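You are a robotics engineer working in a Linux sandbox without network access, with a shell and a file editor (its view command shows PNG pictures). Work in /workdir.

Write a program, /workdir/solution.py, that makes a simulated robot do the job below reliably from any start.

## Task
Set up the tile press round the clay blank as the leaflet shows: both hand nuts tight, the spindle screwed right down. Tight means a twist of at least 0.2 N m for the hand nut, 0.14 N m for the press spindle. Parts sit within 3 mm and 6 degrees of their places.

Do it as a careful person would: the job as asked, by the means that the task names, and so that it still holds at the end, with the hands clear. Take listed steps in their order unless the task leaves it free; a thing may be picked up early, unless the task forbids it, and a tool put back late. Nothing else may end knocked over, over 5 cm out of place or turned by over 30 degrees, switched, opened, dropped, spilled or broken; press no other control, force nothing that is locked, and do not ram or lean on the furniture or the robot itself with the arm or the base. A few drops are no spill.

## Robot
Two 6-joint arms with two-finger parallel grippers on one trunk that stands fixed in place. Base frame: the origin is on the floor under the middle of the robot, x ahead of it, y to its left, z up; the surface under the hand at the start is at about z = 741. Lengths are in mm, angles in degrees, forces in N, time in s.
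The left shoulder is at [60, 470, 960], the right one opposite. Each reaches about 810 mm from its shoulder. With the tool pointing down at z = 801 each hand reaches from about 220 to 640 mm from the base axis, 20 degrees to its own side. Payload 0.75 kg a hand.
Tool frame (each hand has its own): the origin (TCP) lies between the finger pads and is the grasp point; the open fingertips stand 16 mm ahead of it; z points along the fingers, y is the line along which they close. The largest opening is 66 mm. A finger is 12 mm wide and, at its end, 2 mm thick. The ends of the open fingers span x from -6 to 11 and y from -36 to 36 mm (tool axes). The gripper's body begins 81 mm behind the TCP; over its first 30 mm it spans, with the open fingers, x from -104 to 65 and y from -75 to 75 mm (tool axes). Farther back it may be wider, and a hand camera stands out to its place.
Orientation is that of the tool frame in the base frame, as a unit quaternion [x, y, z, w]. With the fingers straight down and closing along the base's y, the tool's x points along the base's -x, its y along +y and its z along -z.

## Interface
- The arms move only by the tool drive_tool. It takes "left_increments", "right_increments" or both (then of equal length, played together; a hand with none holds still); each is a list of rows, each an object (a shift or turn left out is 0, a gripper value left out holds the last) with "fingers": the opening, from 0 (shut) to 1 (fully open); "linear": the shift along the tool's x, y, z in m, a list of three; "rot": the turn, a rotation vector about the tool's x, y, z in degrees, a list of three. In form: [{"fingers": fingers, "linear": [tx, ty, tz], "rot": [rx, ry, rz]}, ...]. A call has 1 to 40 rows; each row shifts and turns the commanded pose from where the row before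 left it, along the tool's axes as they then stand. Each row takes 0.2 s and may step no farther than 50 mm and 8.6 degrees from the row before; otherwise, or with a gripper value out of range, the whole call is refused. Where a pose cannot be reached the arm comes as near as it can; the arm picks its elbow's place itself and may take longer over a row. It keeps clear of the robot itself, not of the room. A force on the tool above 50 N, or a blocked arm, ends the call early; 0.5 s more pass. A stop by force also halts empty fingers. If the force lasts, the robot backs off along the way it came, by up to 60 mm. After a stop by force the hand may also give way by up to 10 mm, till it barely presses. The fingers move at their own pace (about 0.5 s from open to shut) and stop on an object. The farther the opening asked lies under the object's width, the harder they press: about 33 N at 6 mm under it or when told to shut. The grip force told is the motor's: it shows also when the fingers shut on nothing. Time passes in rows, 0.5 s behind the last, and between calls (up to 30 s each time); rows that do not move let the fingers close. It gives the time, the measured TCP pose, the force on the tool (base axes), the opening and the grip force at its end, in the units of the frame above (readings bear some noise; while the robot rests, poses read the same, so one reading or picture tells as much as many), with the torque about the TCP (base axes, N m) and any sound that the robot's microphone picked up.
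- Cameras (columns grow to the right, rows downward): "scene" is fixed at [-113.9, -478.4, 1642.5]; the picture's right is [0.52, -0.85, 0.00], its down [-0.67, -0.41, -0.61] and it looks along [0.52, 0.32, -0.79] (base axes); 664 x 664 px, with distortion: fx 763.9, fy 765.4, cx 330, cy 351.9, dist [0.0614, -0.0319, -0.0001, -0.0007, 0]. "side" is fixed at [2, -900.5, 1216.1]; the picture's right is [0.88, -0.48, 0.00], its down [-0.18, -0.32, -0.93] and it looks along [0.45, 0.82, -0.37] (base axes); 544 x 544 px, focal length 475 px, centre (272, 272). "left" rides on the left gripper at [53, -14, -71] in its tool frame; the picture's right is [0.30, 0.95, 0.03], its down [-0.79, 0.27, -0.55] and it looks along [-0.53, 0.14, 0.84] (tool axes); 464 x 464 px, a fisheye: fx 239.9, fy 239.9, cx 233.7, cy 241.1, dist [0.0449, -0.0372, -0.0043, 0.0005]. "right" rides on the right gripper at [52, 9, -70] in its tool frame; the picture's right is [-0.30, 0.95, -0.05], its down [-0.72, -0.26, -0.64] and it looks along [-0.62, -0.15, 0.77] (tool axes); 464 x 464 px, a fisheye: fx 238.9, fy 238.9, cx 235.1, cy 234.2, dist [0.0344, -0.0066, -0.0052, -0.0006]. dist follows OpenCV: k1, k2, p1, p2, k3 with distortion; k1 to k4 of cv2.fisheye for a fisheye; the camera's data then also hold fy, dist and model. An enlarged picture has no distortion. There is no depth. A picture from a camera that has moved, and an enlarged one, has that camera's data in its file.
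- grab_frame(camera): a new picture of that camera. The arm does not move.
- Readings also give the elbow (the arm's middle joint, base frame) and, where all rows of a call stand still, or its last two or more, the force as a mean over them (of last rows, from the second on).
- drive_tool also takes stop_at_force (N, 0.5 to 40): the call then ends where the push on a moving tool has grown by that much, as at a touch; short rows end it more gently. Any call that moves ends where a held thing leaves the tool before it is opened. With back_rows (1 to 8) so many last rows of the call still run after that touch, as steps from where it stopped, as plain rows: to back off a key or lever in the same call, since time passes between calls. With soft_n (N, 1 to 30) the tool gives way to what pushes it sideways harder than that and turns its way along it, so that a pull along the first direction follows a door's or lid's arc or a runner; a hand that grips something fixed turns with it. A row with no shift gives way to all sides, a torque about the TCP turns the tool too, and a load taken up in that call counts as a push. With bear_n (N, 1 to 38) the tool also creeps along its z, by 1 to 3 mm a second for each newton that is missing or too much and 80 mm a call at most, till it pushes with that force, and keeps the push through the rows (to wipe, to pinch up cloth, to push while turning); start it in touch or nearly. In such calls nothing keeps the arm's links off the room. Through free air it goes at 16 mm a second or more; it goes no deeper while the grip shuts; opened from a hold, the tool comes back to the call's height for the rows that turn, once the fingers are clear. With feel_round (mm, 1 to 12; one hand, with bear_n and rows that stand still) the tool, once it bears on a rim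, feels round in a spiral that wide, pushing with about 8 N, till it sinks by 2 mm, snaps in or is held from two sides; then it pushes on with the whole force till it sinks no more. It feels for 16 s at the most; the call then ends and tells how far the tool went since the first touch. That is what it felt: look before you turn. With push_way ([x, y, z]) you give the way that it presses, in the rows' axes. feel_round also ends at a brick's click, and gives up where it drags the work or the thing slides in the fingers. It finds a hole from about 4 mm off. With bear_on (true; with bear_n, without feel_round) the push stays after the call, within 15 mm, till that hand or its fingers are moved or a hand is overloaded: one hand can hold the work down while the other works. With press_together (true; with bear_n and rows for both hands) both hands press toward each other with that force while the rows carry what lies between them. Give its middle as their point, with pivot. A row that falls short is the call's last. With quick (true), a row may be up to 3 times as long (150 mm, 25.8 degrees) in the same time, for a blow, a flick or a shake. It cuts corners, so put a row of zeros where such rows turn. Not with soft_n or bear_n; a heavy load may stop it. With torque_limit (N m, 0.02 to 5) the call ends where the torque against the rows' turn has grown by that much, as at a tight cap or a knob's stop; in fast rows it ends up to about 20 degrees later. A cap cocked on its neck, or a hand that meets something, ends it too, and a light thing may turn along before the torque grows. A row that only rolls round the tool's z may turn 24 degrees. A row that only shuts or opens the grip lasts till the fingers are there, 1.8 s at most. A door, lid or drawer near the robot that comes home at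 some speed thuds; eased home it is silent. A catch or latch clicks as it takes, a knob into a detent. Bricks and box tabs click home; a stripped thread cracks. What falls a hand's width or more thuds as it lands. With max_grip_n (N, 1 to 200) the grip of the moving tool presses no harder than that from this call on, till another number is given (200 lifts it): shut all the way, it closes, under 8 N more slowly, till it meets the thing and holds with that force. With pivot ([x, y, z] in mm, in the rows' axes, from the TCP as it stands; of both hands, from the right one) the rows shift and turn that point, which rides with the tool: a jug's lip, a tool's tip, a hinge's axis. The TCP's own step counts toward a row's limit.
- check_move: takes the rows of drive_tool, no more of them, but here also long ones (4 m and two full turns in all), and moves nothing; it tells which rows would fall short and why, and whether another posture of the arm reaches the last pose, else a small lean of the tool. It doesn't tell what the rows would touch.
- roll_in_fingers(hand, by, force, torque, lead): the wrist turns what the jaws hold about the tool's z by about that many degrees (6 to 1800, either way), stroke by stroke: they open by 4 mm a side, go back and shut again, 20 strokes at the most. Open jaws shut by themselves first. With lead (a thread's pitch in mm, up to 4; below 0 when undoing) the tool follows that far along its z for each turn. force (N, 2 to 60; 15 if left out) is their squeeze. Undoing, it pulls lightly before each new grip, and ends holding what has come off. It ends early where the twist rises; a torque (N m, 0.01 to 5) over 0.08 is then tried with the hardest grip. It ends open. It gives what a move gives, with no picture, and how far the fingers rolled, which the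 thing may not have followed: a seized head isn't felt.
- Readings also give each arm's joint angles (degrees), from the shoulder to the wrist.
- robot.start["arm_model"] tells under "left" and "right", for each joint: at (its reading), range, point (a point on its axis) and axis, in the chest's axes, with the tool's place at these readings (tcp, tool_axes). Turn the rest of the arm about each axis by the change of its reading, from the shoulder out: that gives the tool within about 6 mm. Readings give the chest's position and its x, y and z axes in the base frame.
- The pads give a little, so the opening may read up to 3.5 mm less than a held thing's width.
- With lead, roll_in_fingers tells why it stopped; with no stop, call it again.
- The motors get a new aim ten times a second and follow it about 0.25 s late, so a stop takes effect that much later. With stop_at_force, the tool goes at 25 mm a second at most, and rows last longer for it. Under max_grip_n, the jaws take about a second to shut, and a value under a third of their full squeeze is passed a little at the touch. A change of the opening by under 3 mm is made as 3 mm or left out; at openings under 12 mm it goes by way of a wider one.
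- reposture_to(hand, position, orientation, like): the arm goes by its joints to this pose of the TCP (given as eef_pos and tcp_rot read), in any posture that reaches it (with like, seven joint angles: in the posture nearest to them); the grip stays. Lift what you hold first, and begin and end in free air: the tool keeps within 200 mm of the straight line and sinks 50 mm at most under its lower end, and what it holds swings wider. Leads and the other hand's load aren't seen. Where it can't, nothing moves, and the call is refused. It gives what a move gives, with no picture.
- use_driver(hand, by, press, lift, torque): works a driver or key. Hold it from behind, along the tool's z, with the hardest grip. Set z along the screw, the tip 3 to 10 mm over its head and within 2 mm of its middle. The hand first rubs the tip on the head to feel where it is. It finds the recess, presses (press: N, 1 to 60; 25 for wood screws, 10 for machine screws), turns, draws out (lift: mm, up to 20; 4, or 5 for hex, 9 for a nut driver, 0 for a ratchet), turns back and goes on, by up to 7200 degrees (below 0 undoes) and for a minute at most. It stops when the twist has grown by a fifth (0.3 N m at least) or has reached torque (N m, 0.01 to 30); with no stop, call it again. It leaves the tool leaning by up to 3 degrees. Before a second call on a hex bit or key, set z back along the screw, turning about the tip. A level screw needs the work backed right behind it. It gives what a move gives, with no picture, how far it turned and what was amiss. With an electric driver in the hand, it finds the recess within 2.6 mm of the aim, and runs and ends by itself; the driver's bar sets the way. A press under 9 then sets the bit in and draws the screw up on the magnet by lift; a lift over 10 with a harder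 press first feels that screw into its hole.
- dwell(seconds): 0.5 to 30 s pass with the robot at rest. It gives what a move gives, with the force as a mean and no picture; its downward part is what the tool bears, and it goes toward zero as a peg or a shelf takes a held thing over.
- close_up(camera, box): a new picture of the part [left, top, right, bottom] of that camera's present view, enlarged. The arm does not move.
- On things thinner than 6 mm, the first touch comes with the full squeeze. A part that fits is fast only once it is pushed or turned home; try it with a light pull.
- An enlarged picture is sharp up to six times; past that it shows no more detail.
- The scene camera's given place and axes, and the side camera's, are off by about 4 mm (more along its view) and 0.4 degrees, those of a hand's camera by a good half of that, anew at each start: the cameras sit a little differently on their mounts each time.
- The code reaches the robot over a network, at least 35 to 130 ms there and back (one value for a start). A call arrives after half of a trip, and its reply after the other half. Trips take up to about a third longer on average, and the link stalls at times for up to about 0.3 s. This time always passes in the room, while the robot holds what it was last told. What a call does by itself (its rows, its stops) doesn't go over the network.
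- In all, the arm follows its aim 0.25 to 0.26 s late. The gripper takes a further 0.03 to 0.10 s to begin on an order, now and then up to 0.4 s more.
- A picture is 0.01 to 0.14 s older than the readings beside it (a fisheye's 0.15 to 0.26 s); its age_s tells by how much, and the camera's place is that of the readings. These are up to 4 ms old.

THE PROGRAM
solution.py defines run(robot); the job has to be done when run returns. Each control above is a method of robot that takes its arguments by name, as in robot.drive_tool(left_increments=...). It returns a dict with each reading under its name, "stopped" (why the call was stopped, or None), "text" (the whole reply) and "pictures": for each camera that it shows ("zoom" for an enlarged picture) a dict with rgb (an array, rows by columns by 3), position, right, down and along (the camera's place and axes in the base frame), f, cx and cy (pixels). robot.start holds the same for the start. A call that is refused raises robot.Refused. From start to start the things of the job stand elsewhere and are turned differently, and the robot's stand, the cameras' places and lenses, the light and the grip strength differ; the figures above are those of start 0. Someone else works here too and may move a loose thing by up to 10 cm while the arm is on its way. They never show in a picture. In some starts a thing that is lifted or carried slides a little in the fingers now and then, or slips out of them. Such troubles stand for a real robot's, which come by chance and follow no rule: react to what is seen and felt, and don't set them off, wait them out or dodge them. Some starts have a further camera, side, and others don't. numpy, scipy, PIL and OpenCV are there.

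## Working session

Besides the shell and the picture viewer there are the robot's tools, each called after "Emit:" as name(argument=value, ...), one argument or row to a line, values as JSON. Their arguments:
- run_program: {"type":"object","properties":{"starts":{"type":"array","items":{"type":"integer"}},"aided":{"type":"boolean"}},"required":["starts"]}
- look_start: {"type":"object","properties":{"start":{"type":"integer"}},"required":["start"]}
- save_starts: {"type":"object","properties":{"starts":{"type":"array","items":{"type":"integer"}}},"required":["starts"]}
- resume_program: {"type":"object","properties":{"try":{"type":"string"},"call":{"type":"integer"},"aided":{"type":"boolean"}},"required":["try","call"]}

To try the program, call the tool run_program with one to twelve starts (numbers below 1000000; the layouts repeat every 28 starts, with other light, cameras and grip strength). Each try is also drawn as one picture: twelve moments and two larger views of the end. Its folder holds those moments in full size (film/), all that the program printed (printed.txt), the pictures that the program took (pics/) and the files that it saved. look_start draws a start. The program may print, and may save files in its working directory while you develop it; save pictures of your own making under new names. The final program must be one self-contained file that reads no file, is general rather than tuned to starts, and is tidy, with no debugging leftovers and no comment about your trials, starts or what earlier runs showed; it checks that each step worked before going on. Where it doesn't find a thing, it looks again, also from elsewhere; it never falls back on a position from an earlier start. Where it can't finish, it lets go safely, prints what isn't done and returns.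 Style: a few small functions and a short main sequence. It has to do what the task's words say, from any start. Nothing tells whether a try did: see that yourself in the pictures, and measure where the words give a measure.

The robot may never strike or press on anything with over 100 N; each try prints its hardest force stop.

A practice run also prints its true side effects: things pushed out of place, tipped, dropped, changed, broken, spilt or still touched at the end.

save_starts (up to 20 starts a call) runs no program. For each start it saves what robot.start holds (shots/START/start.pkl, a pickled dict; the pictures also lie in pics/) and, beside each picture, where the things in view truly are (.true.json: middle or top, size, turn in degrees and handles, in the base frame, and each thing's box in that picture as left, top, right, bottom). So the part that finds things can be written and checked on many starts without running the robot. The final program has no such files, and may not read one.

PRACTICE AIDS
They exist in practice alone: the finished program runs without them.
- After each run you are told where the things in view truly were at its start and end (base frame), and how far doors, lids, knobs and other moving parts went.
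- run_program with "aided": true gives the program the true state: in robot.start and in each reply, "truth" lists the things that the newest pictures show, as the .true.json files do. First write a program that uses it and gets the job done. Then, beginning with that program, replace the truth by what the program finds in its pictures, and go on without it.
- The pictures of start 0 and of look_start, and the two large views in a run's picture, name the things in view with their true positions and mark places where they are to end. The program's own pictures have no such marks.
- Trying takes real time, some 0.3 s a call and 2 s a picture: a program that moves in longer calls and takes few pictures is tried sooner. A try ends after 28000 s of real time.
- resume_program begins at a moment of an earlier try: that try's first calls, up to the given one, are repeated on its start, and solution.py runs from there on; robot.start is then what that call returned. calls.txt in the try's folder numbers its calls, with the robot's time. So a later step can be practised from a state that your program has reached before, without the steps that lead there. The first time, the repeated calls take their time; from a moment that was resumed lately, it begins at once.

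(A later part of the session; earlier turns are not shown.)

Emit:
run_program(
  starts=[102,105,106,108,109,110,111,112,113],
)

```text
start 102: the program ran to its end; ended at 1142 s after 692 calls; force stops 0; side effects: none; picture: runs/034_start102/film.png
truly, at the start (base frame, mm): press base middle [565.0, -4.0, 796.0], turned 130.0 degrees; guide pin middle [463.0, 126.0, 763.0], turned 115.0 degrees; guide pin middle [438.0, 98.0, 763.0], turned 44.0 degrees; flower die middle [356.0, 274.0, 743.0], turned 84.0 degrees; tile mould middle [511.0, 253.0, 746.0], turned -65.0 degrees; clay blank middle [465.0, 341.0, 742.0], turned 80.0 degrees; square punch middle [337.0, 3.0, 750.0], turned 25.0 degrees; press crossbar middle [411.0, -36.0, 746.0], turned 88.0 degrees; hand nut middle [370.0, -171.0, 744.0], turned -81.0 degrees; hand nut middle [323.0, -184.0, 744.0], turned -34.0 degrees; press spindle middle [497.0, -278.0, 752.0], turned -45.0 degrees; spindle holder middle [549.0, -230.0, 770.0], turned 130.0 degrees; pin holder middle [451.0, 112.0, 746.0], turned -133.0 degrees
truly, at the end (base frame, mm): press base middle [463.0, 326.0, 796.0], turned 131.0 degrees; guide pin middle [440.0, 352.0, 766.0], turned -104.0 degrees; guide pin middle [487.0, 298.0, 766.0], turned -17.0 degrees; flower die middle [464.0, 325.0, 764.0], turned 131.0 degrees; tile mould middle [465.0, 325.0, 775.0], turned -49.0 degrees; clay blank middle [464.0, 324.0, 775.0], turned 130.0 degrees; square punch middle [466.0, 325.0, 793.0], turned -49.0 degrees; press crossbar middle [464.0, 325.0, 837.0], turned 131.0 degrees; hand nut middle [510.0, 273.0, 851.0], turned -167.0 degrees; hand nut middle [417.0, 379.0, 851.0], turned 63.0 degrees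; press spindle middle [464.0, 325.0, 845.0], turned -116.0 degrees; folded orange t-shirt middle [398.0, 581.0, 767.0]; folded orange t-shirt middle [393.0, 574.0, 747.0]
The press is set up.

start 105: the program ran to its end; ended at 686 s after 419 calls; force stops 0; side effects: the hand isn't clear of press nut2; picture: runs/034_start105/film.png
truly, at the start (base frame, mm): press base middle [479.0, -19.0, 792.0], turned -76.0 degrees; guide pin middle [415.0, 211.0, 759.0], turned 47.0 degrees; guide pin middle [416.0, 173.0, 759.0], turned 45.0 degrees; flower die middle [578.0, 136.0, 739.0], turned 139.0 degrees; tile mould middle [564.0, 377.0, 743.0], turned -6.0 degrees; clay blank middle [568.0, -141.0, 739.0], turned 23.0 degrees; square punch middle [395.0, -127.0, 746.0], turned 152.0 degrees; press crossbar middle [320.0, -84.0, 742.0], turned 92.0 degrees; hand nut middle [319.0, 290.0, 741.0], turned -135.0 degrees; hand nut middle [387.0, -270.0, 741.0], turned -107.0 degrees; press spindle middle [625.0, -20.0, 748.0], turned 93.0 degrees; pin holder middle [416.0, 192.0, 743.0], turned -89.0 degrees; spindle holder middle [546.0, -265.0, 752.0], turned -46.0 degrees; folded orange t-shirt middle [409.0, 578.0, 763.0]; folded orange t-shirt middle [408.0, 569.0, 743.0]
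truly, at the end (base frame, mm): press base middle [355.0, 96.0, 792.0], turned -56.0 degrees; guide pin middle [335.0, 125.0, 762.0], turned -69.0 degrees; guide pin middle [375.0, 66.0, 762.0], turned 135.0 degrees; flower die middle [355.0, 95.0, 760.0], turned 124.0 degrees; tile mould middle [356.0, 96.0, 772.0], turned -56.0 degrees; clay blank middle [355.0, 96.0, 771.0], turned 34.0 degrees; square punch middle [355.0, 96.0, 789.0], turned 124.0 degrees; press crossbar middle [354.0, 96.0, 833.0], turned -56.0 degrees; hand nut middle [319.0, 290.0, 741.0], turned -135.0 degrees; hand nut middle [394.0, 38.0, 846.0], turned 146.0 degrees; press spindle middle [625.0, -20.0, 748.0], turned 93.0 degrees; pin holder middle [413.0, 192.0, 743.0], turned -89.0 degrees; spindle holder middle [546.0, -265.0, 752.0], turned -46.0 degrees; leaflet middle [818.0, 32.0, 858.0], turned -88.0 degrees
Trying again, as the left arm cannot reach [396.  34. 869.].
Trying again, as the left arm cannot reach [394.  33. 870.].
Trying again, as the left arm cannot reach [394.  33. 871.].
Trying again, as the left arm cannot reach [394.  33. 871.].
Trying again, as the left arm cannot reach [394.  33. 871.].
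Trying again, as the left arm cannot reach [394.  33. 871.].
Trying again, as the left arm cannot reach [394.  33. 871.].
Given up, as there is no end of trouble with the nut. Not done: nut, nut, spindle.

start 106: the program ran to its end; ended at 872 s after 526 calls; force stops 0; side effects: none; picture: runs/034_start106/film.png
truly, at the start (base frame, mm): press base middle [455.0, 226.0, 793.0], turned -173.0 degrees; guide pin middle [293.0, 312.0, 761.0], turned 85.0 degrees; guide pin middle [302.0, 276.0, 761.0], turned 60.0 degrees; flower die middle [455.0, 369.0, 741.0], turned -138.0 degrees; tile mould middle [648.0, 172.0, 744.0], turned 94.0 degrees; clay blank middle [314.0, 502.0, 740.0], turned 67.0 degrees; square punch middle [433.0, -83.0, 748.0], turned 10.0 degrees; press crossbar middle [282.0, -14.0, 743.0], turned 91.0 degrees; hand nut middle [301.0, 196.0, 742.0], turned 74.0 degrees; hand nut middle [341.0, 81.0, 742.0], turned -37.0 degrees; press spindle middle [474.0, 60.0, 749.0], turned -94.0 degrees; spindle holder middle [554.0, -57.0, 753.0], turned -88.0 degrees; pin holder middle [298.0, 294.0, 744.0], turned -76.0 degrees
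truly, at the end (base frame, mm): press base middle [455.0, 227.0, 793.0], turned -174.0 degrees; guide pin middle [491.0, 232.0, 764.0], turned -94.0 degrees; guide pin middle [420.0, 223.0, 764.0], turned 18.0 degrees; flower die middle [456.0, 227.0, 761.0], turned -173.0 degrees; tile mould middle [456.0, 227.0, 773.0], turned 8.0 degrees; clay blank middle [457.0, 226.0, 772.0], turned -84.0 degrees; square punch middle [457.0, 227.0, 791.0], turned 8.0 degrees; press crossbar middle [456.0, 227.0, 834.0], turned -174.0 degrees; hand nut middle [525.0, 235.0, 848.0], turned -8.0 degrees; hand nut middle [385.0, 219.0, 848.0], turned 128.0 degrees; press spindle middle [456.0, 227.0, 842.0], turned 7.0 degrees; pin holder middle [298.0, 292.0, 744.0], turned -77.0 degrees; folded orange t-shirt middle [458.0, 707.0, 764.0]; folded orange t-shirt middle [458.0, 699.0, 744.0]
The press is set up.

start 108: the program ran to its end; ended at 1008 s after 619 calls; force stops 0; side effects: none; picture: runs/034_start108/film.png
truly, at the start (base frame, mm): press base middle [457.0, -77.0, 800.0], turned -85.0 degrees; guide pin middle [424.0, 122.0, 766.0], turned -99.0 degrees; guide pin middle [418.0, 83.0, 766.0], turned -99.0 degrees; flower die middle [600.0, -130.0, 745.0], turned -151.0 degrees; tile mould middle [621.0, 159.0, 748.0], turned -1.0 degrees; clay blank middle [347.0, -384.0, 744.0], turned 135.0 degrees; square punch middle [426.0, -260.0, 752.0], turned -169.0 degrees; press crossbar middle [321.0, -98.0, 748.0], turned -111.0 degrees; hand nut middle [258.0, -371.0, 747.0], turned 175.0 degrees; hand nut middle [426.0, 224.0, 747.0], turned 103.0 degrees; press spindle middle [613.0, -358.0, 754.0], turned 86.0 degrees; pin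 holder middle [421.0, 103.0, 748.0], turned -99.0 degrees; spindle holder middle [515.0, -338.0, 758.0], turned -70.0 degrees; folded orange t-shirt middle [451.0, 419.0, 768.0]; folded orange t-shirt middle [445.0, 413.0, 748.0]; leaflet middle [788.0, -139.0, 870.0], turned -89.0 degrees
truly, at the end (base frame, mm): press base middle [316.0, -40.0, 800.0], turned -95.0 degrees; guide pin middle [320.0, -3.0, 769.0], turned 51.0 degrees; guide pin middle [313.0, -77.0, 769.0], turned -61.0 degrees; flower die middle [317.0, -40.0, 767.0], turned 85.0 degrees; tile mould middle [317.0, -39.0, 779.0], turned -95.0 degrees; clay blank middle [317.0, -39.0, 778.0], turned 175.0 degrees; square punch middle [317.0, -38.0, 797.0], turned -95.0 degrees; press crossbar middle [315.0, -40.0, 843.0], turned -95.0 degrees; hand nut middle [322.0, 33.0, 857.0], turned 121.0 degrees; hand nut middle [310.0, -113.0, 857.0], turned -132.0 degrees; press spindle middle [315.0, -40.0, 850.0], turned 105.0 degrees; folded orange t-shirt middle [451.0, 419.0, 768.0]; folded orange t-shirt middle [445.0, 413.0, 748.0]; spindle holder middle [515.0, -338.0, 758.0], turned -70.0 degrees
The press is set up.

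start 109: the program ran to its end; ended at 1194 s after 706 calls; force stops 0; side effects: none; picture: runs/034_start109/film.png
truly, at the start (base frame, mm): press base middle [469.0, -118.0, 804.0], turned -17.0 degrees; guide pin middle [339.0, 153.0, 770.0], turned 53.0 degrees; guide pin middle [349.0, 115.0, 770.0], turned -58.0 degrees; flower die middle [661.0, 229.0, 749.0], turned 103.0 degrees; tile mould middle [546.0, 74.0, 753.0], turned -148.0 degrees; clay blank middle [406.0, 227.0, 749.0], turned 33.0 degrees; square punch middle [355.0, -246.0, 757.0], turned 171.0 degrees; press crossbar middle [325.0, -90.0, 752.0], turned 84.0 degrees; hand nut middle [292.0, -249.0, 751.0], turned 79.0 degrees; hand nut middle [436.0, -247.0, 751.0], turned -85.0 degrees; press spindle middle [581.0, -348.0, 759.0], turned -170.0 degrees; spindle holder middle [537.0, -294.0, 763.0], turned -50.0 degrees; pin holder middle [344.0, 134.0, 753.0], turned -75.0 degrees
truly, at the end (base frame, mm): press base middle [396.0, -32.0, 804.0], turned -43.0 degrees; guide pin middle [370.0, -7.0, 773.0], turned -9.0 degrees; guide pin middle [424.0, -57.0, 773.0], turned -144.0 degrees; flower die middle [397.0, -32.0, 771.0], turned 137.0 degrees; tile mould middle [398.0, -32.0, 783.0], turned -43.0 degrees; clay blank middle [398.0, -31.0, 782.0], turned -43.0 degrees; square punch middle [398.0, -31.0, 801.0], turned -43.0 degrees; press crossbar middle [397.0, -32.0, 846.0], turned 137.0 degrees; hand nut middle [449.0, -81.0, 860.0], turned 172.0 degrees; hand nut middle [343.0, 18.0, 860.0], turned 82.0 degrees; press spindle middle [397.0, -32.0, 854.0], turned -170.0 degrees; folded orange t-shirt middle [454.0, 569.0, 773.0]; folded orange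 t-shirt middle [446.0, 565.0, 753.0]
Trying again, as the left arm was stopped: stopped in row 8 (left hand): the held thing left the tool; the commanded pose is now the measured one.
Trying again, as the left arm was stopped: stopped in row 6 (left hand): the held thing left the tool; the commanded pose is now the measured one.
Trying again, as the left arm was stopped: stopped in row 7 (left hand): the held thing left the tool; the commanded pose is now the measured one.
The press is set up.

start 110: the program ran to its end; ended at 986 s after 533 calls; force stops 0; side effects: none; picture: runs/034_start110/film.png
truly, at the start (base frame, mm): press base middle [594.0, 15.0, 806.0], turned 43.0 degrees; guide pin middle [349.0, 109.0, 774.0], turned -71.0 degrees; guide pin middle [362.0, 74.0, 774.0], turned -71.0 degrees; flower die middle [651.0, 207.0, 753.0], turned 96.0 degrees; tile mould middle [466.0, 251.0, 757.0], turned 5.0 degrees; clay blank middle [536.0, -214.0, 752.0], turned -35.0 degrees; square punch middle [387.0, -205.0, 760.0], turned 163.0 degrees; press crossbar middle [421.0, -59.0, 756.0], turned -117.0 degrees; hand nut middle [348.0, 199.0, 755.0], turned 124.0 degrees; hand nut middle [441.0, -320.0, 755.0], turned 125.0 degrees; press spindle middle [617.0, -140.0, 762.0], turned -69.0 degrees; pin holder middle [355.0, 91.0, 757.0], turned -71.0 degrees; spindle holder middle [637.0, -241.0, 780.0], turned -29.0 degrees
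truly, at the end (base frame, mm): press base middle [416.0, 229.0, 806.0], turned 125.0 degrees; guide pin middle [397.0, 258.0, 777.0], turned -179.0 degrees; guide pin middle [437.0, 199.0, 777.0], turned 1.0 degrees; flower die middle [417.0, 228.0, 774.0], turned 125.0 degrees; tile mould middle [418.0, 228.0, 786.0], turned 125.0 degrees; clay blank middle [473.0, -232.0, 752.0], turned -37.0 degrees; square punch middle [387.0, -205.0, 760.0], turned 163.0 degrees; press crossbar middle [477.0, -200.0, 766.0], turned -104.0 degrees; hand nut middle [348.0, 199.0, 755.0], turned 124.0 degrees; hand nut middle [441.0, -320.0, 755.0], turned 125.0 degrees; press spindle middle [617.0, -140.0, 762.0], turned -69.0 degrees; folded orange t-shirt middle [446.0, 500.0, 777.0]; folded orange t-shirt middle [437.0, 499.0, 757.0]
Trying again, as no hand can bring the die to its place.
Trying again, as the clay is not where it was.
Trying again, as the clay is not where it was.
Trying again, as no hand can bring the clay to its place.
Given up, as the clay is not to be found lying so that it can be used. Not done: clay, punch, crossbar, nut, nut, spindle.

start 111: the program ran to its end; ended at 1010 s after 610 calls; force stops 0; side effects: none; picture: runs/034_start111/film.png
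truly, at the start (base frame, mm): press base middle [485.0, 206.0, 809.0], turned 67.0 degrees; guide pin middle [324.0, 218.0, 776.0], turned -112.0 degrees; guide pin middle [339.0, 182.0, 776.0], turned -175.0 degrees; flower die middle [581.0, 447.0, 755.0], turned -57.0 degrees; tile mould middle [618.0, 213.0, 758.0], turned -119.0 degrees; clay blank middle [439.0, 379.0, 754.0], turned 167.0 degrees; square punch middle [612.0, 77.0, 762.0], turned -36.0 degrees; press crossbar middle [407.0, -12.0, 758.0], turned -89.0 degrees; hand nut middle [310.0, -55.0, 756.0], turned -7.0 degrees; hand nut middle [444.0, -142.0, 756.0], turned -85.0 degrees; press spindle middle [540.0, -172.0, 764.0], turned -7.0 degrees; spindle holder middle [554.0, -97.0, 782.0], turned -145.0 degrees; pin holder middle [331.0, 200.0, 758.0], turned -67.0 degrees
truly, at the end (base frame, mm): press base middle [481.0, 207.0, 809.0], turned 65.0 degrees; guide pin middle [497.0, 240.0, 779.0], turned 76.0 degrees; guide pin middle [466.0, 174.0, 779.0], turned 166.0 degrees; flower die middle [482.0, 207.0, 776.0], turned 65.0 degrees; tile mould middle [483.0, 207.0, 788.0], turned -115.0 degrees; clay blank middle [483.0, 206.0, 788.0], turned 154.0 degrees; square punch middle [484.0, 207.0, 807.0], turned -115.0 degrees; press crossbar middle [482.0, 207.0, 851.0], turned 65.0 degrees; hand nut middle [450.0, 142.0, 865.0], turned -67.0 degrees; hand nut middle [512.0, 273.0, 865.0], turned -91.0 degrees; press spindle middle [482.0, 207.0, 859.0], turned 100.0 degrees; folded orange t-shirt middle [443.0, 731.0, 778.0]; folded orange t-shirt middle [443.0, 723.0, 758.0]; pin holder middle [331.0, 199.0, 758.0], turned -67.0 degrees
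The press is set up.

start 112: the program ran to its end; ended at 1292 s after 791 calls; force stops 0; side effects: none; picture: runs/034_start112/film.png
truly, at the start (base frame, mm): press base middle [530.0, -102.0, 799.0], turned 172.0 degrees; guide pin middle [388.0, -100.0, 767.0], turned -105.0 degrees; guide pin middle [362.0, -126.0, 767.0], turned 76.0 degrees; flower die middle [413.0, 75.0, 747.0], turned 64.0 degrees; tile mould middle [474.0, 247.0, 750.0], turned 147.0 degrees; clay blank middle [409.0, -344.0, 746.0], turned 69.0 degrees; square punch middle [566.0, -225.0, 754.0], turned -171.0 degrees; press crossbar middle [409.0, -240.0, 750.0], turned -163.0 degrees; hand nut middle [277.0, -315.0, 748.0], turned 38.0 degrees; hand nut middle [303.0, 222.0, 748.0], turned 13.0 degrees; press spindle middle [654.0, -399.0, 756.0], turned 180.0 degrees; pin holder middle [375.0, -113.0, 750.0], turned -134.0 degrees; spindle holder middle [516.0, -387.0, 760.0], turned -62.0 degrees; leaflet middle [769.0, -45.0, 884.0], turned -96.0 degrees
truly, at the end (base frame, mm): press base middle [408.0, -228.0, 799.0], turned -159.0 degrees; guide pin middle [374.0, -240.0, 770.0], turned -35.0 degrees; guide pin middle [441.0, -215.0, 770.0], turned -58.0 degrees; flower die middle [407.0, -227.0, 767.0], turned -159.0 degrees; tile mould middle [408.0, -228.0, 779.0], turned 21.0 degrees; clay blank middle [406.0, -226.0, 779.0], turned -159.0 degrees; square punch middle [409.0, -228.0, 797.0], turned -69.0 degrees; press crossbar middle [409.0, -228.0, 841.0], turned 21.0 degrees; hand nut middle [343.0, -253.0, 854.0], turned -161.0 degrees; hand nut middle [473.0, -202.0, 854.0], turned -33.0 degrees; press spindle middle [409.0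, -228.0, 848.0], turned -9.0 degrees; folded orange t-shirt middle [407.0, 430.0, 770.0]; folded orange t-shirt middle [403.0, 422.0, 750.0]; spindle holder middle [516.0, -387.0, 760.0], turned -62.0 degrees
Trying again, as the right arm was stopped: stopped in row 5 (right hand): the held thing left the tool; the commanded pose is now the measured one.
The press is set up.

start 113: the program ran to its end; ended at 930 s after 549 calls; force stops 0; side effects: none; picture: runs/034_start113/film.png
truly, at the start (base frame, mm): press base middle [492.0, 138.0, 806.0], turned -41.0 degrees; guide pin middle [290.0, 263.0, 773.0], turned 55.0 degrees; guide pin middle [298.0, 226.0, 773.0], turned -46.0 degrees; flower die middle [365.0, 464.0, 753.0], turned -167.0 degrees; tile mould middle [476.0, 347.0, 756.0], turned -17.0 degrees; clay blank middle [360.0, 368.0, 752.0], turned -114.0 degrees; square punch middle [503.0, -29.0, 760.0], turned 32.0 degrees; press crossbar middle [321.0, 99.0, 756.0], turned -77.0 degrees; hand nut middle [336.0, -95.0, 754.0], turned -5.0 degrees; hand nut middle [354.0, -140.0, 754.0], turned -66.0 degrees; press spindle middle [418.0, -142.0, 762.0], turned -128.0 degrees; spindle holder middle [551.0, -127.0, 766.0], turned -71.0 degrees; pin holder middle [294.0, 245.0, 756.0], turned -78.0 degrees
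truly, at the end (base frame, mm): press base middle [420.0, 234.0, 806.0], turned -53.0 degrees; guide pin middle [397.0, 262.0, 776.0], turned -64.0 degrees; guide pin middle [441.0, 206.0, 776.0], turned 3.0 degrees; flower die middle [419.0, 234.0, 774.0], turned 128.0 degrees; tile mould middle [418.0, 234.0, 785.0], turned -52.0 degrees; clay blank middle [419.0, 234.0, 785.0], turned 126.0 degrees; square punch middle [418.0, 235.0, 803.0], turned -52.0 degrees; press crossbar middle [419.0, 234.0, 847.0], turned -53.0 degrees; hand nut middle [378.0, 290.0, 861.0], turned 104.0 degrees; hand nut middle [463.0, 177.0, 861.0], turned 15.0 degrees; press spindle middle [419.0, 234.0, 855.0], turned 56.0 degrees; folded orange t-shirt middle [413.0, 669.0, 776.0]; folded orange t-shirt middle [405.0, 667.0, 757.0]; pin holder middle [293.0, 247.0, 756.0], turned -79.0 degrees
The press is set up.
```

```bash
cd /workdir && ls && wc -l src/*.py && cat dev/build.sh && cat src/10_geometry.py src/40_arm.py
```

```text
dev
old
pics
runs
shots
solution.py
src
start0
   79 src/10_geometry.py
  109 src/20_shapes.py
  148 src/30_view.py
  224 src/40_arm.py
  109 src/45_parts.py
  102 src/50_calibrate.py
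  178 src/60_detect.py
   77 src/65_pins.py
  231 src/70_bench.py
   89 src/75_plan.py
  142 src/80_handle.py
  128 src/85_base.py
  151 src/88_press.py
   39 src/90_main.py
 1806 total
#!/bin/bash
cd /workdir; cat src/*.py "$@" > solution.py; python3 -c "import ast;ast.parse(open('solution.py').read())"
from contextlib import suppress
from itertools import product, repeat

import cv2
import numpy as np
from scipy.optimize import linprog
from scipy.spatial import ConvexHull
from scipy.spatial.distance import cdist
from scipy.spatial.transform import Rotation

inv, norm = np.linalg.inv, np.linalg.norm
X, Y, Z = np.eye(3)
DEBUG = {}  #DEV


# ---------------------------------------------------------------- poses (4 x 4; mm and degrees)

def pose(place=(0, 0, 0), axes=np.eye(3)):
    result = np.eye(4)
    result[:3, :3], result[:3, 3] = axes, place
    return result


def turn(vector):
    return cv2.Rodrigues(np.radians(np.asarray(vector, float)))[0]


def turn_vector(axes):
    return Rotation.from_matrix(axes[:3, :3]).as_rotvec(degrees=True)


def shift(x=0.0, y=0.0, z=0.0):
    return pose((x, y, z))


def spin(angle, axis=Z):
    return pose(axes=turn(axis * angle))


def apply(frame, points):
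    return np.asarray(points) @ frame[:3, :3].T + frame[:3, 3]


def nudged(frame, step):
    """The frame shifted by step[:3] and turned about its own origin by step[3:6]."""
    return pose(frame[:3, 3] + step[:3], turn(step[3:6]) @ frame[:3, :3])


def gap(goal, frame):
    """The step that nudges the frame onto the goal."""
    return np.r_[goal[:3, 3] - frame[:3, 3], turn_vector(goal[:3, :3] @ frame[:3, :3].T)]


def between(start, goal, share):
    return nudged(start, gap(goal, start) * share)


def heading(vector):
    return np.degrees(np.arctan2(vector[1], vector[0]))


def tilt(frame):
    return np.degrees(np.arccos(np.clip(frame[2, 2], -1, 1)))


def levelled(frame):
    """The pose set upright, where it is nearly so."""
    return pose(frame[:3, 3]) @ spin(heading(frame[:3, 0])) if tilt(frame) < 2.5 else frame


def unit(vectors):
    return vectors / (norm(vectors, axis=-1, keepdims=True) + 1e-12)
LOGFILE = []  #DEV
def log(*words):  #DEV
    np.set_printoptions(suppress=True, linewidth=200, precision=2)  #DEV
    words = [round(float(w), 2) if isinstance(w, (float, np.floating)) else w for w in words]  #DEV
    print(int(DEBUG["t"]()) if "t" in DEBUG else "", *words, file=LOGFILE[0] if LOGFILE else None, flush=True)  #DEV
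def snap(tag, view, *groups):  #DEV
    DEBUG.get("snap", lambda *a: None)(tag, view, *groups)  #DEV


# ---------------------------------------------------------------- arms

UPPER_ARM, FOREARM, HAND = np.array([59.55, 0, 300]), 300.0, 199.7
LOW_STOP = np.array([-175, -104, 22, -175, 8, -175]) + 2.0
HIGH_STOP = np.array([175, 70, 155, 175, 126, 175]) - 2.0
DOWN = spin(180, Y)
TIP = shift(4.4, 0, 16.3)
WIDE_OPEN = 66.0
FINGER = np.r_[box((-0.4, 9.2), (0, 1.8), [16.4]), box((-19.6, 19.6), (5.4, 22), [-38])]
JAW = [FINGER, box((-24, 25), (6, 23), (-38, -81))]
JAWS = {side: [hull(piece * [1, side, 1]) for piece in JAW] for side in (1, -1)}
PALM = [np.r_[box((-19, 19), (-75, 75), (-81, -105)), box((-33, 33), (-75, 75), (-92, -100))],
        box((-35, 28), (-30, 30), (-100, -225)), box((-108, -35), (-26, 26), (-96, -145))]


def forward(joints):
    """The tool's pose, from the shoulder."""
    upper = turn(Z * joints[0]) @ turn(Y * joints[1])
    lower = upper @ turn(Y * joints[2])
    axes = lower @ turn(Z * joints[3]) @ turn(Y * joints[4]) @ turn(Z * joints[5])
    return pose(upper @ UPPER_ARM + lower[:, 2] * FOREARM + axes[:, 2] * HAND, axes)


def backward(frames):
    """The joint angles for tool poses given from the shoulder, whatever their stops."""
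    wrist, upper = frames[..., :3, 3] - frames[..., :3, 2] * HAND, norm(UPPER_ARM)
    span = np.clip(norm(wrist, axis=-1), 10, upper + FOREARM - 1e-3)
    crank, waist = np.arctan2(UPPER_ARM[0], UPPER_ARM[2]), np.arctan2(wrist[..., 1], wrist[..., 0])
    lift = np.arccos(unit(wrist)[..., 2]) - np.arccos((upper ** 2 + span ** 2 - FOREARM ** 2) / (2 * upper * span))
    bend = np.arccos((span ** 2 - upper ** 2 - FOREARM ** 2) / (2 * upper * FOREARM))
    axes = Rotation.from_euler("YZ", -np.stack([lift + bend, waist], -1)).as_matrix() @ frames[..., :3, :3]
    return np.degrees(np.stack([waist, lift - crank, bend + crank, np.arctan2(axes[..., 1, 2], axes[..., 0, 2]),
                                np.arccos(np.clip(axes[..., 2, 2], -1, 1)),
                                np.arctan2(axes[..., 2, 1], -axes[..., 2, 0])], -1))


def rows_between(start, goal):
    """Rows of drive_tool that lead from one commanded pose to another."""
    step = gap(goal, start)
    count = int(max(norm(step[:3]) / 48, norm(step[3:]) / 8.4)) + 1
    frames = [between(start, goal, k / count) for k in range(count + 1)]
    moves = [inv(a) @ b for a, b in zip(frames, frames[1:])]
    return [{"linear": (move[:3, 3] / 1000).tolist(), "rot": turn_vector(move).tolist()} for move in moves]


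def straight(start, goal, pace):
    """The poses on a straight way at so many mm a row."""
    count = int(max(norm(gap(goal, start)[:3]) / pace, norm(gap(goal, start)[3:]) / 6)) + 1
    return [between(start, goal, k / count) for k in range(1, count + 1)]


def drag(joints, ways):
    """By how much friction makes each joint's reading differ from its command, given the way it last went."""
    reach = norm(forward(joints)[:2, 3])
    return np.where(ways > 0, [-0.12, -0.4, -0.2, -0.1, -0.15, -0.12], [0.12, 0.0025 * reach, 0.3, 0.1, 0.15, 0.12])


class Trouble(Exception):
    """A step did not work. Astray are further things that have to be found anew."""

    def __init__(self, why, *astray):
        super().__init__(why)
        self.astray = astray


class Stopped(Trouble):
    """The robot ended a move early."""


class Lost(Exception):
    """The job cannot go on."""


class Arm:
    """One arm. Poses are true ones: the readings, corrected by trim (joints, shoulder's place, camera's turn)."""

    def __init__(self, robot, side):
        self.robot, self.side, self.reply, self.rested = robot, side, robot.start, False
        self.sign = 1 if side == "left" else -1
        self.shoulder = np.add(robot.start["chest position"], robot.start["arm_model"][side]["point"][1])
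        self.lens = robot.start["pictures"][side]
        self.aim = self.reading()
        self.bracket = inv(self.aim) @ camera_pose(self.lens)
        self.trim, self.ways = np.zeros(12), np.ones(6)
        self.calibrated, self.load, self.hold, self.barred = False, None, None, []

    @property
    def mount(self):
        """The camera's pose in the tool's frame."""
        return pose(axes=turn(self.trim[9:])) @ self.bracket

    def value(self, name):
        return np.array(self.reply[f"{self.side}_{name}"])

    def reading(self):
        return pose(self.value("eef_pos"), Rotation.from_quat(self.value("tcp_rot")).as_matrix())

    def joints(self, read=None):
        return backward(pose(-self.shoulder) @ (self.reading() if read is None else read))

    def tool(self, joints=None):
        joints = self.joints() if joints is None else joints
        return pose(self.shoulder + self.trim[6:9]) @ forward(joints + self.trim[:6])

    def solve(self, frames):
        """The joint readings at which the tool has these poses."""
        return backward(pose(-self.shoulder - self.trim[6:9]) @ frames) - self.trim[:6]

    def leeway(self, frames):
        """How many degrees the joints stay off their stops at these poses."""
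        joints = self.solve(frames)
        return np.minimum(joints + np.minimum(self.trim[:6], 0) - LOW_STOP, HIGH_STOP - joints).min(-1)

    def hand(self, opening):
        """The corners of the hand's convex pieces, in the tool's frame."""
        jaws = [(piece + Y * opening / 2) * [1, side, 1] for piece in JAW for side in (1, -1)]
        return jaws + PALM + [apply(self.mount, box((-9, 9), (-9, 9), (-17, -1)))]

    def hand_points(self, opening):
        return np.vstack([skin(piece, 6 if k < 2 else 11) for k, piece in enumerate(self.hand(opening))])

    def send(self, rows, aim, **options):
        """Plays rows that end at the commanded pose aim."""
        self.rested = False
        for first in range(0, len(rows), 40):
            self.reply = self.robot.drive_tool(**{f"{self.side}_increments": rows[first:first + 40]}, **options)
            if self.reply["stopped"]:
                self.aim = self.reading()
                raise Stopped(f"the {self.side} arm was stopped: {self.reply['stopped']}")
        self.aim = aim
        DEBUG.get("trace", lambda *a: None)(self, rows)  #DEV

    def follow(self, frames, **options):
        """Goes through these poses, commanding each joint ahead by its lag."""
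        rows, aim, joints = [], self.aim, self.joints()
        for frame in frames:
            before, joints = joints, self.solve(self.within_reach(frame))
            self.ways = np.where(abs(joints - before) > 0.05, np.sign(joints - before), self.ways)
            ahead = self.command(joints)
            rows, aim = rows + rows_between(aim, ahead), ahead
        self.send(rows, aim, **options)

    def command(self, joints):
        return pose(self.shoulder) @ forward(joints - drag(joints, self.ways))

    def within_reach(self, frame):
        """The pose, drawn towards the shoulder as far as the arm's length needs."""
        inward = unit((self.shoulder - apply(frame, -Z * HAND)) * [1, 1, 0])
        for step in range(0, 100, 2):
            if self.leeway(pose(inward * step) @ frame) > -1.5:
                return pose(inward * step) @ frame
        raise Trouble(f"the {self.side} arm cannot reach {frame[:3, 3].round()}")

    def route(self, start, goal):
        """The poses on a way by the joints, one for each row."""
        ends = self.solve(start), self.solve(goal)
        frames = [self.tool(joints) for joints in np.linspace(*ends, 13)]
        rows = 12 * max(max(norm(gap(b, a)[:3]) / 36, norm(gap(b, a)[3:]) / 7.5) for a, b in zip(frames, frames[1:]))
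        return [self.tool(joints) for joints in np.linspace(*ends, int(rows) + 2)]

    def go(self, frames, trust=1.0):
        """A move through free air, from which the arm learns how far it comes to rest off its command."""
        self.follow(frames)
        self.aim = between(self.aim, self.command(self.joints()), trust)

    def line(self, goal, pace=15.0, **options):
        self.follow(straight(self.tool(), goal, pace), **options)

    def rise(self, height, pace=8.0):
        self.go(straight(self.tool(), shift(z=height) @ self.tool(), pace))

    def descent(self, goal, height):
        """A way straight down to a pose from at least this height: shorter moves stick and jump."""
        top = shift(z=max(height, self.tool()[2, 3] - goal[2, 3] - 6)) @ goal
        return straight(self.tool(), top, 10) + straight(top, goal, 4.5)

    def lower(self, goal, tolerance):
        """Comes down to a pose through free air, and does so again while the fingertips land too far off."""
        for count in range(10):
            self.go(self.descent(goal, 12), max(0.7 * 0.7 ** count, 0.35))
            miss = norm(gap(goal @ TIP, self.tool() @ TIP)[:3] * [1, 1, 0.5])
            log("   lower", gap(goal @ TIP, self.tool() @ TIP))  #DEV
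            if miss < tolerance + 0.12 * count or (count > 0 and miss > 7):
                break
        if miss > 7:
            self.barred.append(goal)
            raise Trouble(f"the {self.side} arm does not get to {goal[:3, 3].round()}")

    def bear(self, force, seconds=0.2, **options):
        """Presses straight down with this force. Tells whether feeling round, if asked for, found a hole."""
        with suppress(Stopped):
            self.send([{} for _ in range(round(seconds * 5))], self.aim, bear_n=force, push_way=(-self.tool()[2, :3]).tolist(), **options)
        self.aim = self.reading()
        return "sank" in str(self.reply["stopped"])

    def roll(self, angle, pace=22.5, **options):
        """Turns the hand about its own axis, clockwise as seen from the wrist. Tells whether it went all the way."""
        count = int(np.ceil(abs(angle) / pace))
        with suppress(Stopped):
            self.send([{"rot": [0, 0, float(angle) / count]} for _ in range(count)], self.aim @ spin(angle), **options)
            return True
        return False

    def grip(self, opening, force=200):
        self.send([{"fingers": min(1.0, float(opening) / WIDE_OPEN)}], self.aim, max_grip_n=force)
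        return float(self.value("opening"))

    def look(self, points=None):
        """A picture from the hand's camera: the whole of it, or the part round these points."""
        if not self.rested:
            self.reply, self.rested = self.robot.dwell(seconds=0.5), True
        if points is None:
            return View(self, self.robot.grab_frame(camera=self.side)["pictures"][self.side])
        wide = View(self, self.lens)
        pixels = np.clip(wide.project(points), 0, wide.size)
        half = int(np.clip(np.ptp(pixels, axis=0).max() / 2 + 1, wide.size / 11, wide.size / 2))
        x, y = (int(c) for c in np.clip((pixels.min(0) + pixels.max(0)) / 2, half, wide.size - half))
        reply = self.robot.close_up(camera=self.side, box=[x - half, y - half, x + half, y + half])
        return View(self, reply["pictures"]["zoom"])

    def rest_pose(self):
        return self.tool(np.array([10.0 * self.sign, -30, 120, 0, 90, 0]))
```

```bash
cd /workdir && cat src/80_handle.py src/90_main.py
```

```text
# ---------------------------------------------------------------- taking and leaving things

def reach_for(bench, arm, part, grasp, opening):
    """Brings the open fingers round a part, watching it on the way."""
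    arm.grip(opening)
    before = part.middle
    bench.travel(arm, shift(z=part.points[:, 2].max() - apply(part.frame @ grasp, TIP[:3, 3])[2] + 35) @ part.frame @ grasp)
    if bench.locate(arm.look(), part) < SURE or norm(part.middle - before) > 14:
        raise Trouble(f"the {part.kind} is not where it was")
    for height, tolerance in ((part.points[:, 2].max() - apply(part.frame @ grasp, TIP[:3, 3])[2] + 8, 3.0), (0, 1.5)):
        arm.lower(shift(z=height) @ part.frame @ grasp, tolerance)
        if bench.locate(arm.look(), part, 0) < 0.75 * SURE:
            raise Trouble(f"the {part.kind} has been moved")


def pick(bench, arm, part, number):
    """Takes a part with the grasp of that number, and lifts it clear."""
    grasp, width, _ = (column[number] for column in part.grasps(arm))
    part.misses.append(part.frame)
    reach_for(bench, arm, part, grasp, opening_for(width))
    if len(bench.group(part)) > 1:
        part.nests["taken from"] = part.frame
    log("pick", part.kind, "off", gap(part.frame @ grasp, arm.tool()))  #DEV
    if np.ptp(part.points[:, 2]) < 9:
        arm.bear(2, 1.0)
    hold = inv(arm.tool()) @ part.frame
    opening = arm.grip(0, SQUEEZE.get(part.kind, 200))
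    log("gripped", opening, width, arm.value("finger_force"))  #DEV
    if not -4.5 < opening - width < 3:
        raise Trouble(f"the fingers did not get hold of the {part.kind}")
    arm.load, arm.hold, part.misses = part, shift(y=-(hold @ grasp @ TIP)[1, 3]) @ hold, []
    arm.rise(32, 5)


def find_in_hand(view, part, hold):
    """The pose of a held part and the share of its edges found. The farther it seems to have slid, the more clearly
    the picture has to say so."""
    pinch, axes, steps = view.tool @ TIP, view.tool[:3, :3], np.linspace(-7.7, 7.7, 23)
    local, shifts = inv(TIP) @ hold, box(steps, [0], steps + 3) @ axes.T
    fits = [fit([view], [(part.shape, local)], pinch, (0.7, 0.4, 0.3, 0.8, 0.5, 1.5), 1.2, axes=axes)]
    for angle in range(-16, 17, 4):
        guess = slide([view], part.shape, [pinch @ spin(cant, X) @ spin(angle, Y) @ local for cant in (0, -3, 3)], shifts)
        fits.append(fit([view], [(part.shape, local)], guess @ inv(local), (5, 0.5, 5, 2, 8, 2), 1.5, axes=axes))
    doubts = [0] + [0.05 + 0.009 * norm(gap(frame, pinch)) for frame, _ in fits[1:]]
    frame, score = fits[np.argmax([score - doubt for (_, score), doubt in zip(fits, doubts)])]
    log("hold", part.kind, fits[0][1], gap(inv(pinch) @ fits[0][0], np.eye(4)), score, gap(inv(pinch) @ frame, np.eye(4)))  #DEV
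    snap("hold " + part.kind, view, ([(part.shape, local)], fits[0][0], []), *[([(part.shape, local)], frame, [])] * (frame is not fits[0][0]))  #DEV
    return frame @ local, score


def measure_hold(arm):
    """Measures how the load sits in the fingers, and tells whether it was recognised there."""
    part = arm.load
    view = arm.look(None if np.ptp(part.shape.points) > 85 else around(apply(arm.tool() @ arm.hold, part.shape.points), 18))
    frame, score = find_in_hand(view, part, arm.hold)
    if view.opening < 3:
        raise Trouble(f"the {part.kind} has slipped out of the fingers")
    if score > 0.5 * SURE:
        arm.hold, part.frame = inv(view.tool) @ frame, frame
    return score > 0.5 * SURE


def let_go(arm, height=45):
    """Opens the fingers a little and draws them up."""
    arm.load = None
    arm.grip(float(arm.value("opening")) + 13)
    arm.rise(height)


def put(bench, arm, frame):
    """Lays the load on the table."""
    part = arm.load
    bench.travel(arm, shift(z=25) @ frame @ inv(arm.hold))
    measure_hold(arm)
    arm.lower(shift(z=9) @ frame @ inv(arm.hold), 5.0)
    arm.line(shift(z=-3) @ frame @ inv(arm.hold), 4)
    part.frame = frame
    let_go(arm)
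    if bench.locate(arm.look(), part) < SURE:
        raise Trouble(f"the {part.kind} did not stay where it was laid")


def fetch(bench, part, goals, costs, avoid=np.False_):
    """Takes a part so that it can be brought to one of the goals. Gives the arm that holds it and the goal's number."""
    for _ in range(6):
        arm, grasp, frame, goal = next_move(bench, part, goals, costs, avoid)
        pick(bench, arm, part, grasp)
        if goal is not None:
            return arm, goal
        put(bench, arm, frame)
    raise Trouble(f"the {part.kind} does not come to lie as a hand needs it")


def set_aside(bench, part, avoid):
    """Moves a part out of an area."""
    goals = free_poses(bench, part, 150, part.may_rest(), avoid)
    arm, goal = fetch(bench, part, goals, grasp_costs(bench, part, goals))
    put(bench, arm, goals[goal])


def lay_down(bench, arm):
    """Lays the load on any free spot: the way it usually lies, or else with the hand upright."""
    part = arm.load
    arm.rise(50, 5)
    for rests in (part.may_rest(), [part.lying(DOWN @ pose(axes=arm.hold[:3, :3]))]):
        frames = np.reshape(free_poses(bench, part, 400, rests), (-1, 1, 4, 4)) @ np.array(part.twins)
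        tools = frames.reshape(-1, 4, 4) @ inv(arm.hold)
        costs = pose_costs(bench, arm, tools, opening_for(arm.value("opening")), crowding(bench, part))
        if costs.min(initial=NEVER) < NEVER:
            return put(bench, arm, tools[costs.argmin()] @ arm.hold)


def empty_hand(bench, arm):
    """Lays down what the hand still holds, and draws it up clear of everything."""
    for _ in range(2):
        if arm.load:
            arm.load.frame = arm.tool() @ arm.hold
        if arm.load and arm.value("opening") > 3:
            with suppress(Trouble):
                lay_down(bench, arm)
    if arm.load or arm.tool()[2, 3] < bench.table + 190:
        let_go(arm, max(10, bench.table + 200 - arm.tool()[2, 3]))


def persist(step, bench, part, *details):
    """Does a step with a part. After any trouble it frees the hands, finds the part anew and tries again."""
    astray = []
    for _ in range(7):
        try:
            for thing in dict.fromkeys(astray):
                for arm in bench.arms:
                    empty_hand(bench, arm)
                bench.search(thing)
            return step(bench, part, *details)
        except Trouble as trouble:
            print(f"Trying again, as {trouble}.")
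            log("TROUBLE", trouble)  #DEV
            DEBUG["truth"](bench, bench.arms[0], part.kind)  #DEV
            astray = [*trouble.astray, part]
    raise Lost(f"there is no end of trouble with the {part.kind}")


# ---------------------------------------------------------------- the job

# The leaflet's steps: the part, its place along the base, its height there, and the height at which its fit begins.
STEPS = ([("pin", x, PIN_FOOT, PLATE_TOP) for x in HOLES]
         + [("die", 0, 20.8, 53.5), ("mould", 0, 30, 53.5), ("clay", 0, 34, 50), ("punch", 0, 45, 50), ("crossbar", 0, POST_TOP, STUD_TOP)]
         + [("nut", x, 119, STUD_TOP) for x in POSTS] + [("spindle", 0, 84.6, 115)])


def assemble(bench, part, *seat):
    """Does one step of the leaflet, or what is left of it."""
    if part.place is None:
        mount(bench, part, *seat)
    check_seat(bench, part)
    if part.kind in THREADS:
        screw(bench, part)


def run(robot):
    bench, steps = Bench(robot), list(STEPS)
    DEBUG.get("begin", lambda b: None)(bench)  #DEV
    try:
        bench.survey()
        DEBUG["mark"](bench, "survey")  #DEV
        bring_base_within_reach(bench)
        while steps:
            kind, *seat = steps[0]
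            DEBUG["mark"](bench, f"step {len(STEPS) - len(steps)} {kind}")  #DEV
            persist(assemble, bench, next(part for part in bench.all(kind) if part.place is None), *seat)
            steps.pop(0)
        print("The press is set up.")
    except (Trouble, Lost, robot.Refused) as trouble:
        print(f"Given up, as {trouble}. Not done: {', '.join(step[0] for step in steps)}.")
        log("GIVEN UP", __import__("traceback").format_exc())  #DEV
    for arm in sorted(bench.arms, key=lambda arm: arm.tool()[2, 3]):
        with suppress(Trouble, robot.Refused):
            empty_hand(bench, arm)
            bench.travel(arm, arm.rest_pose())
```

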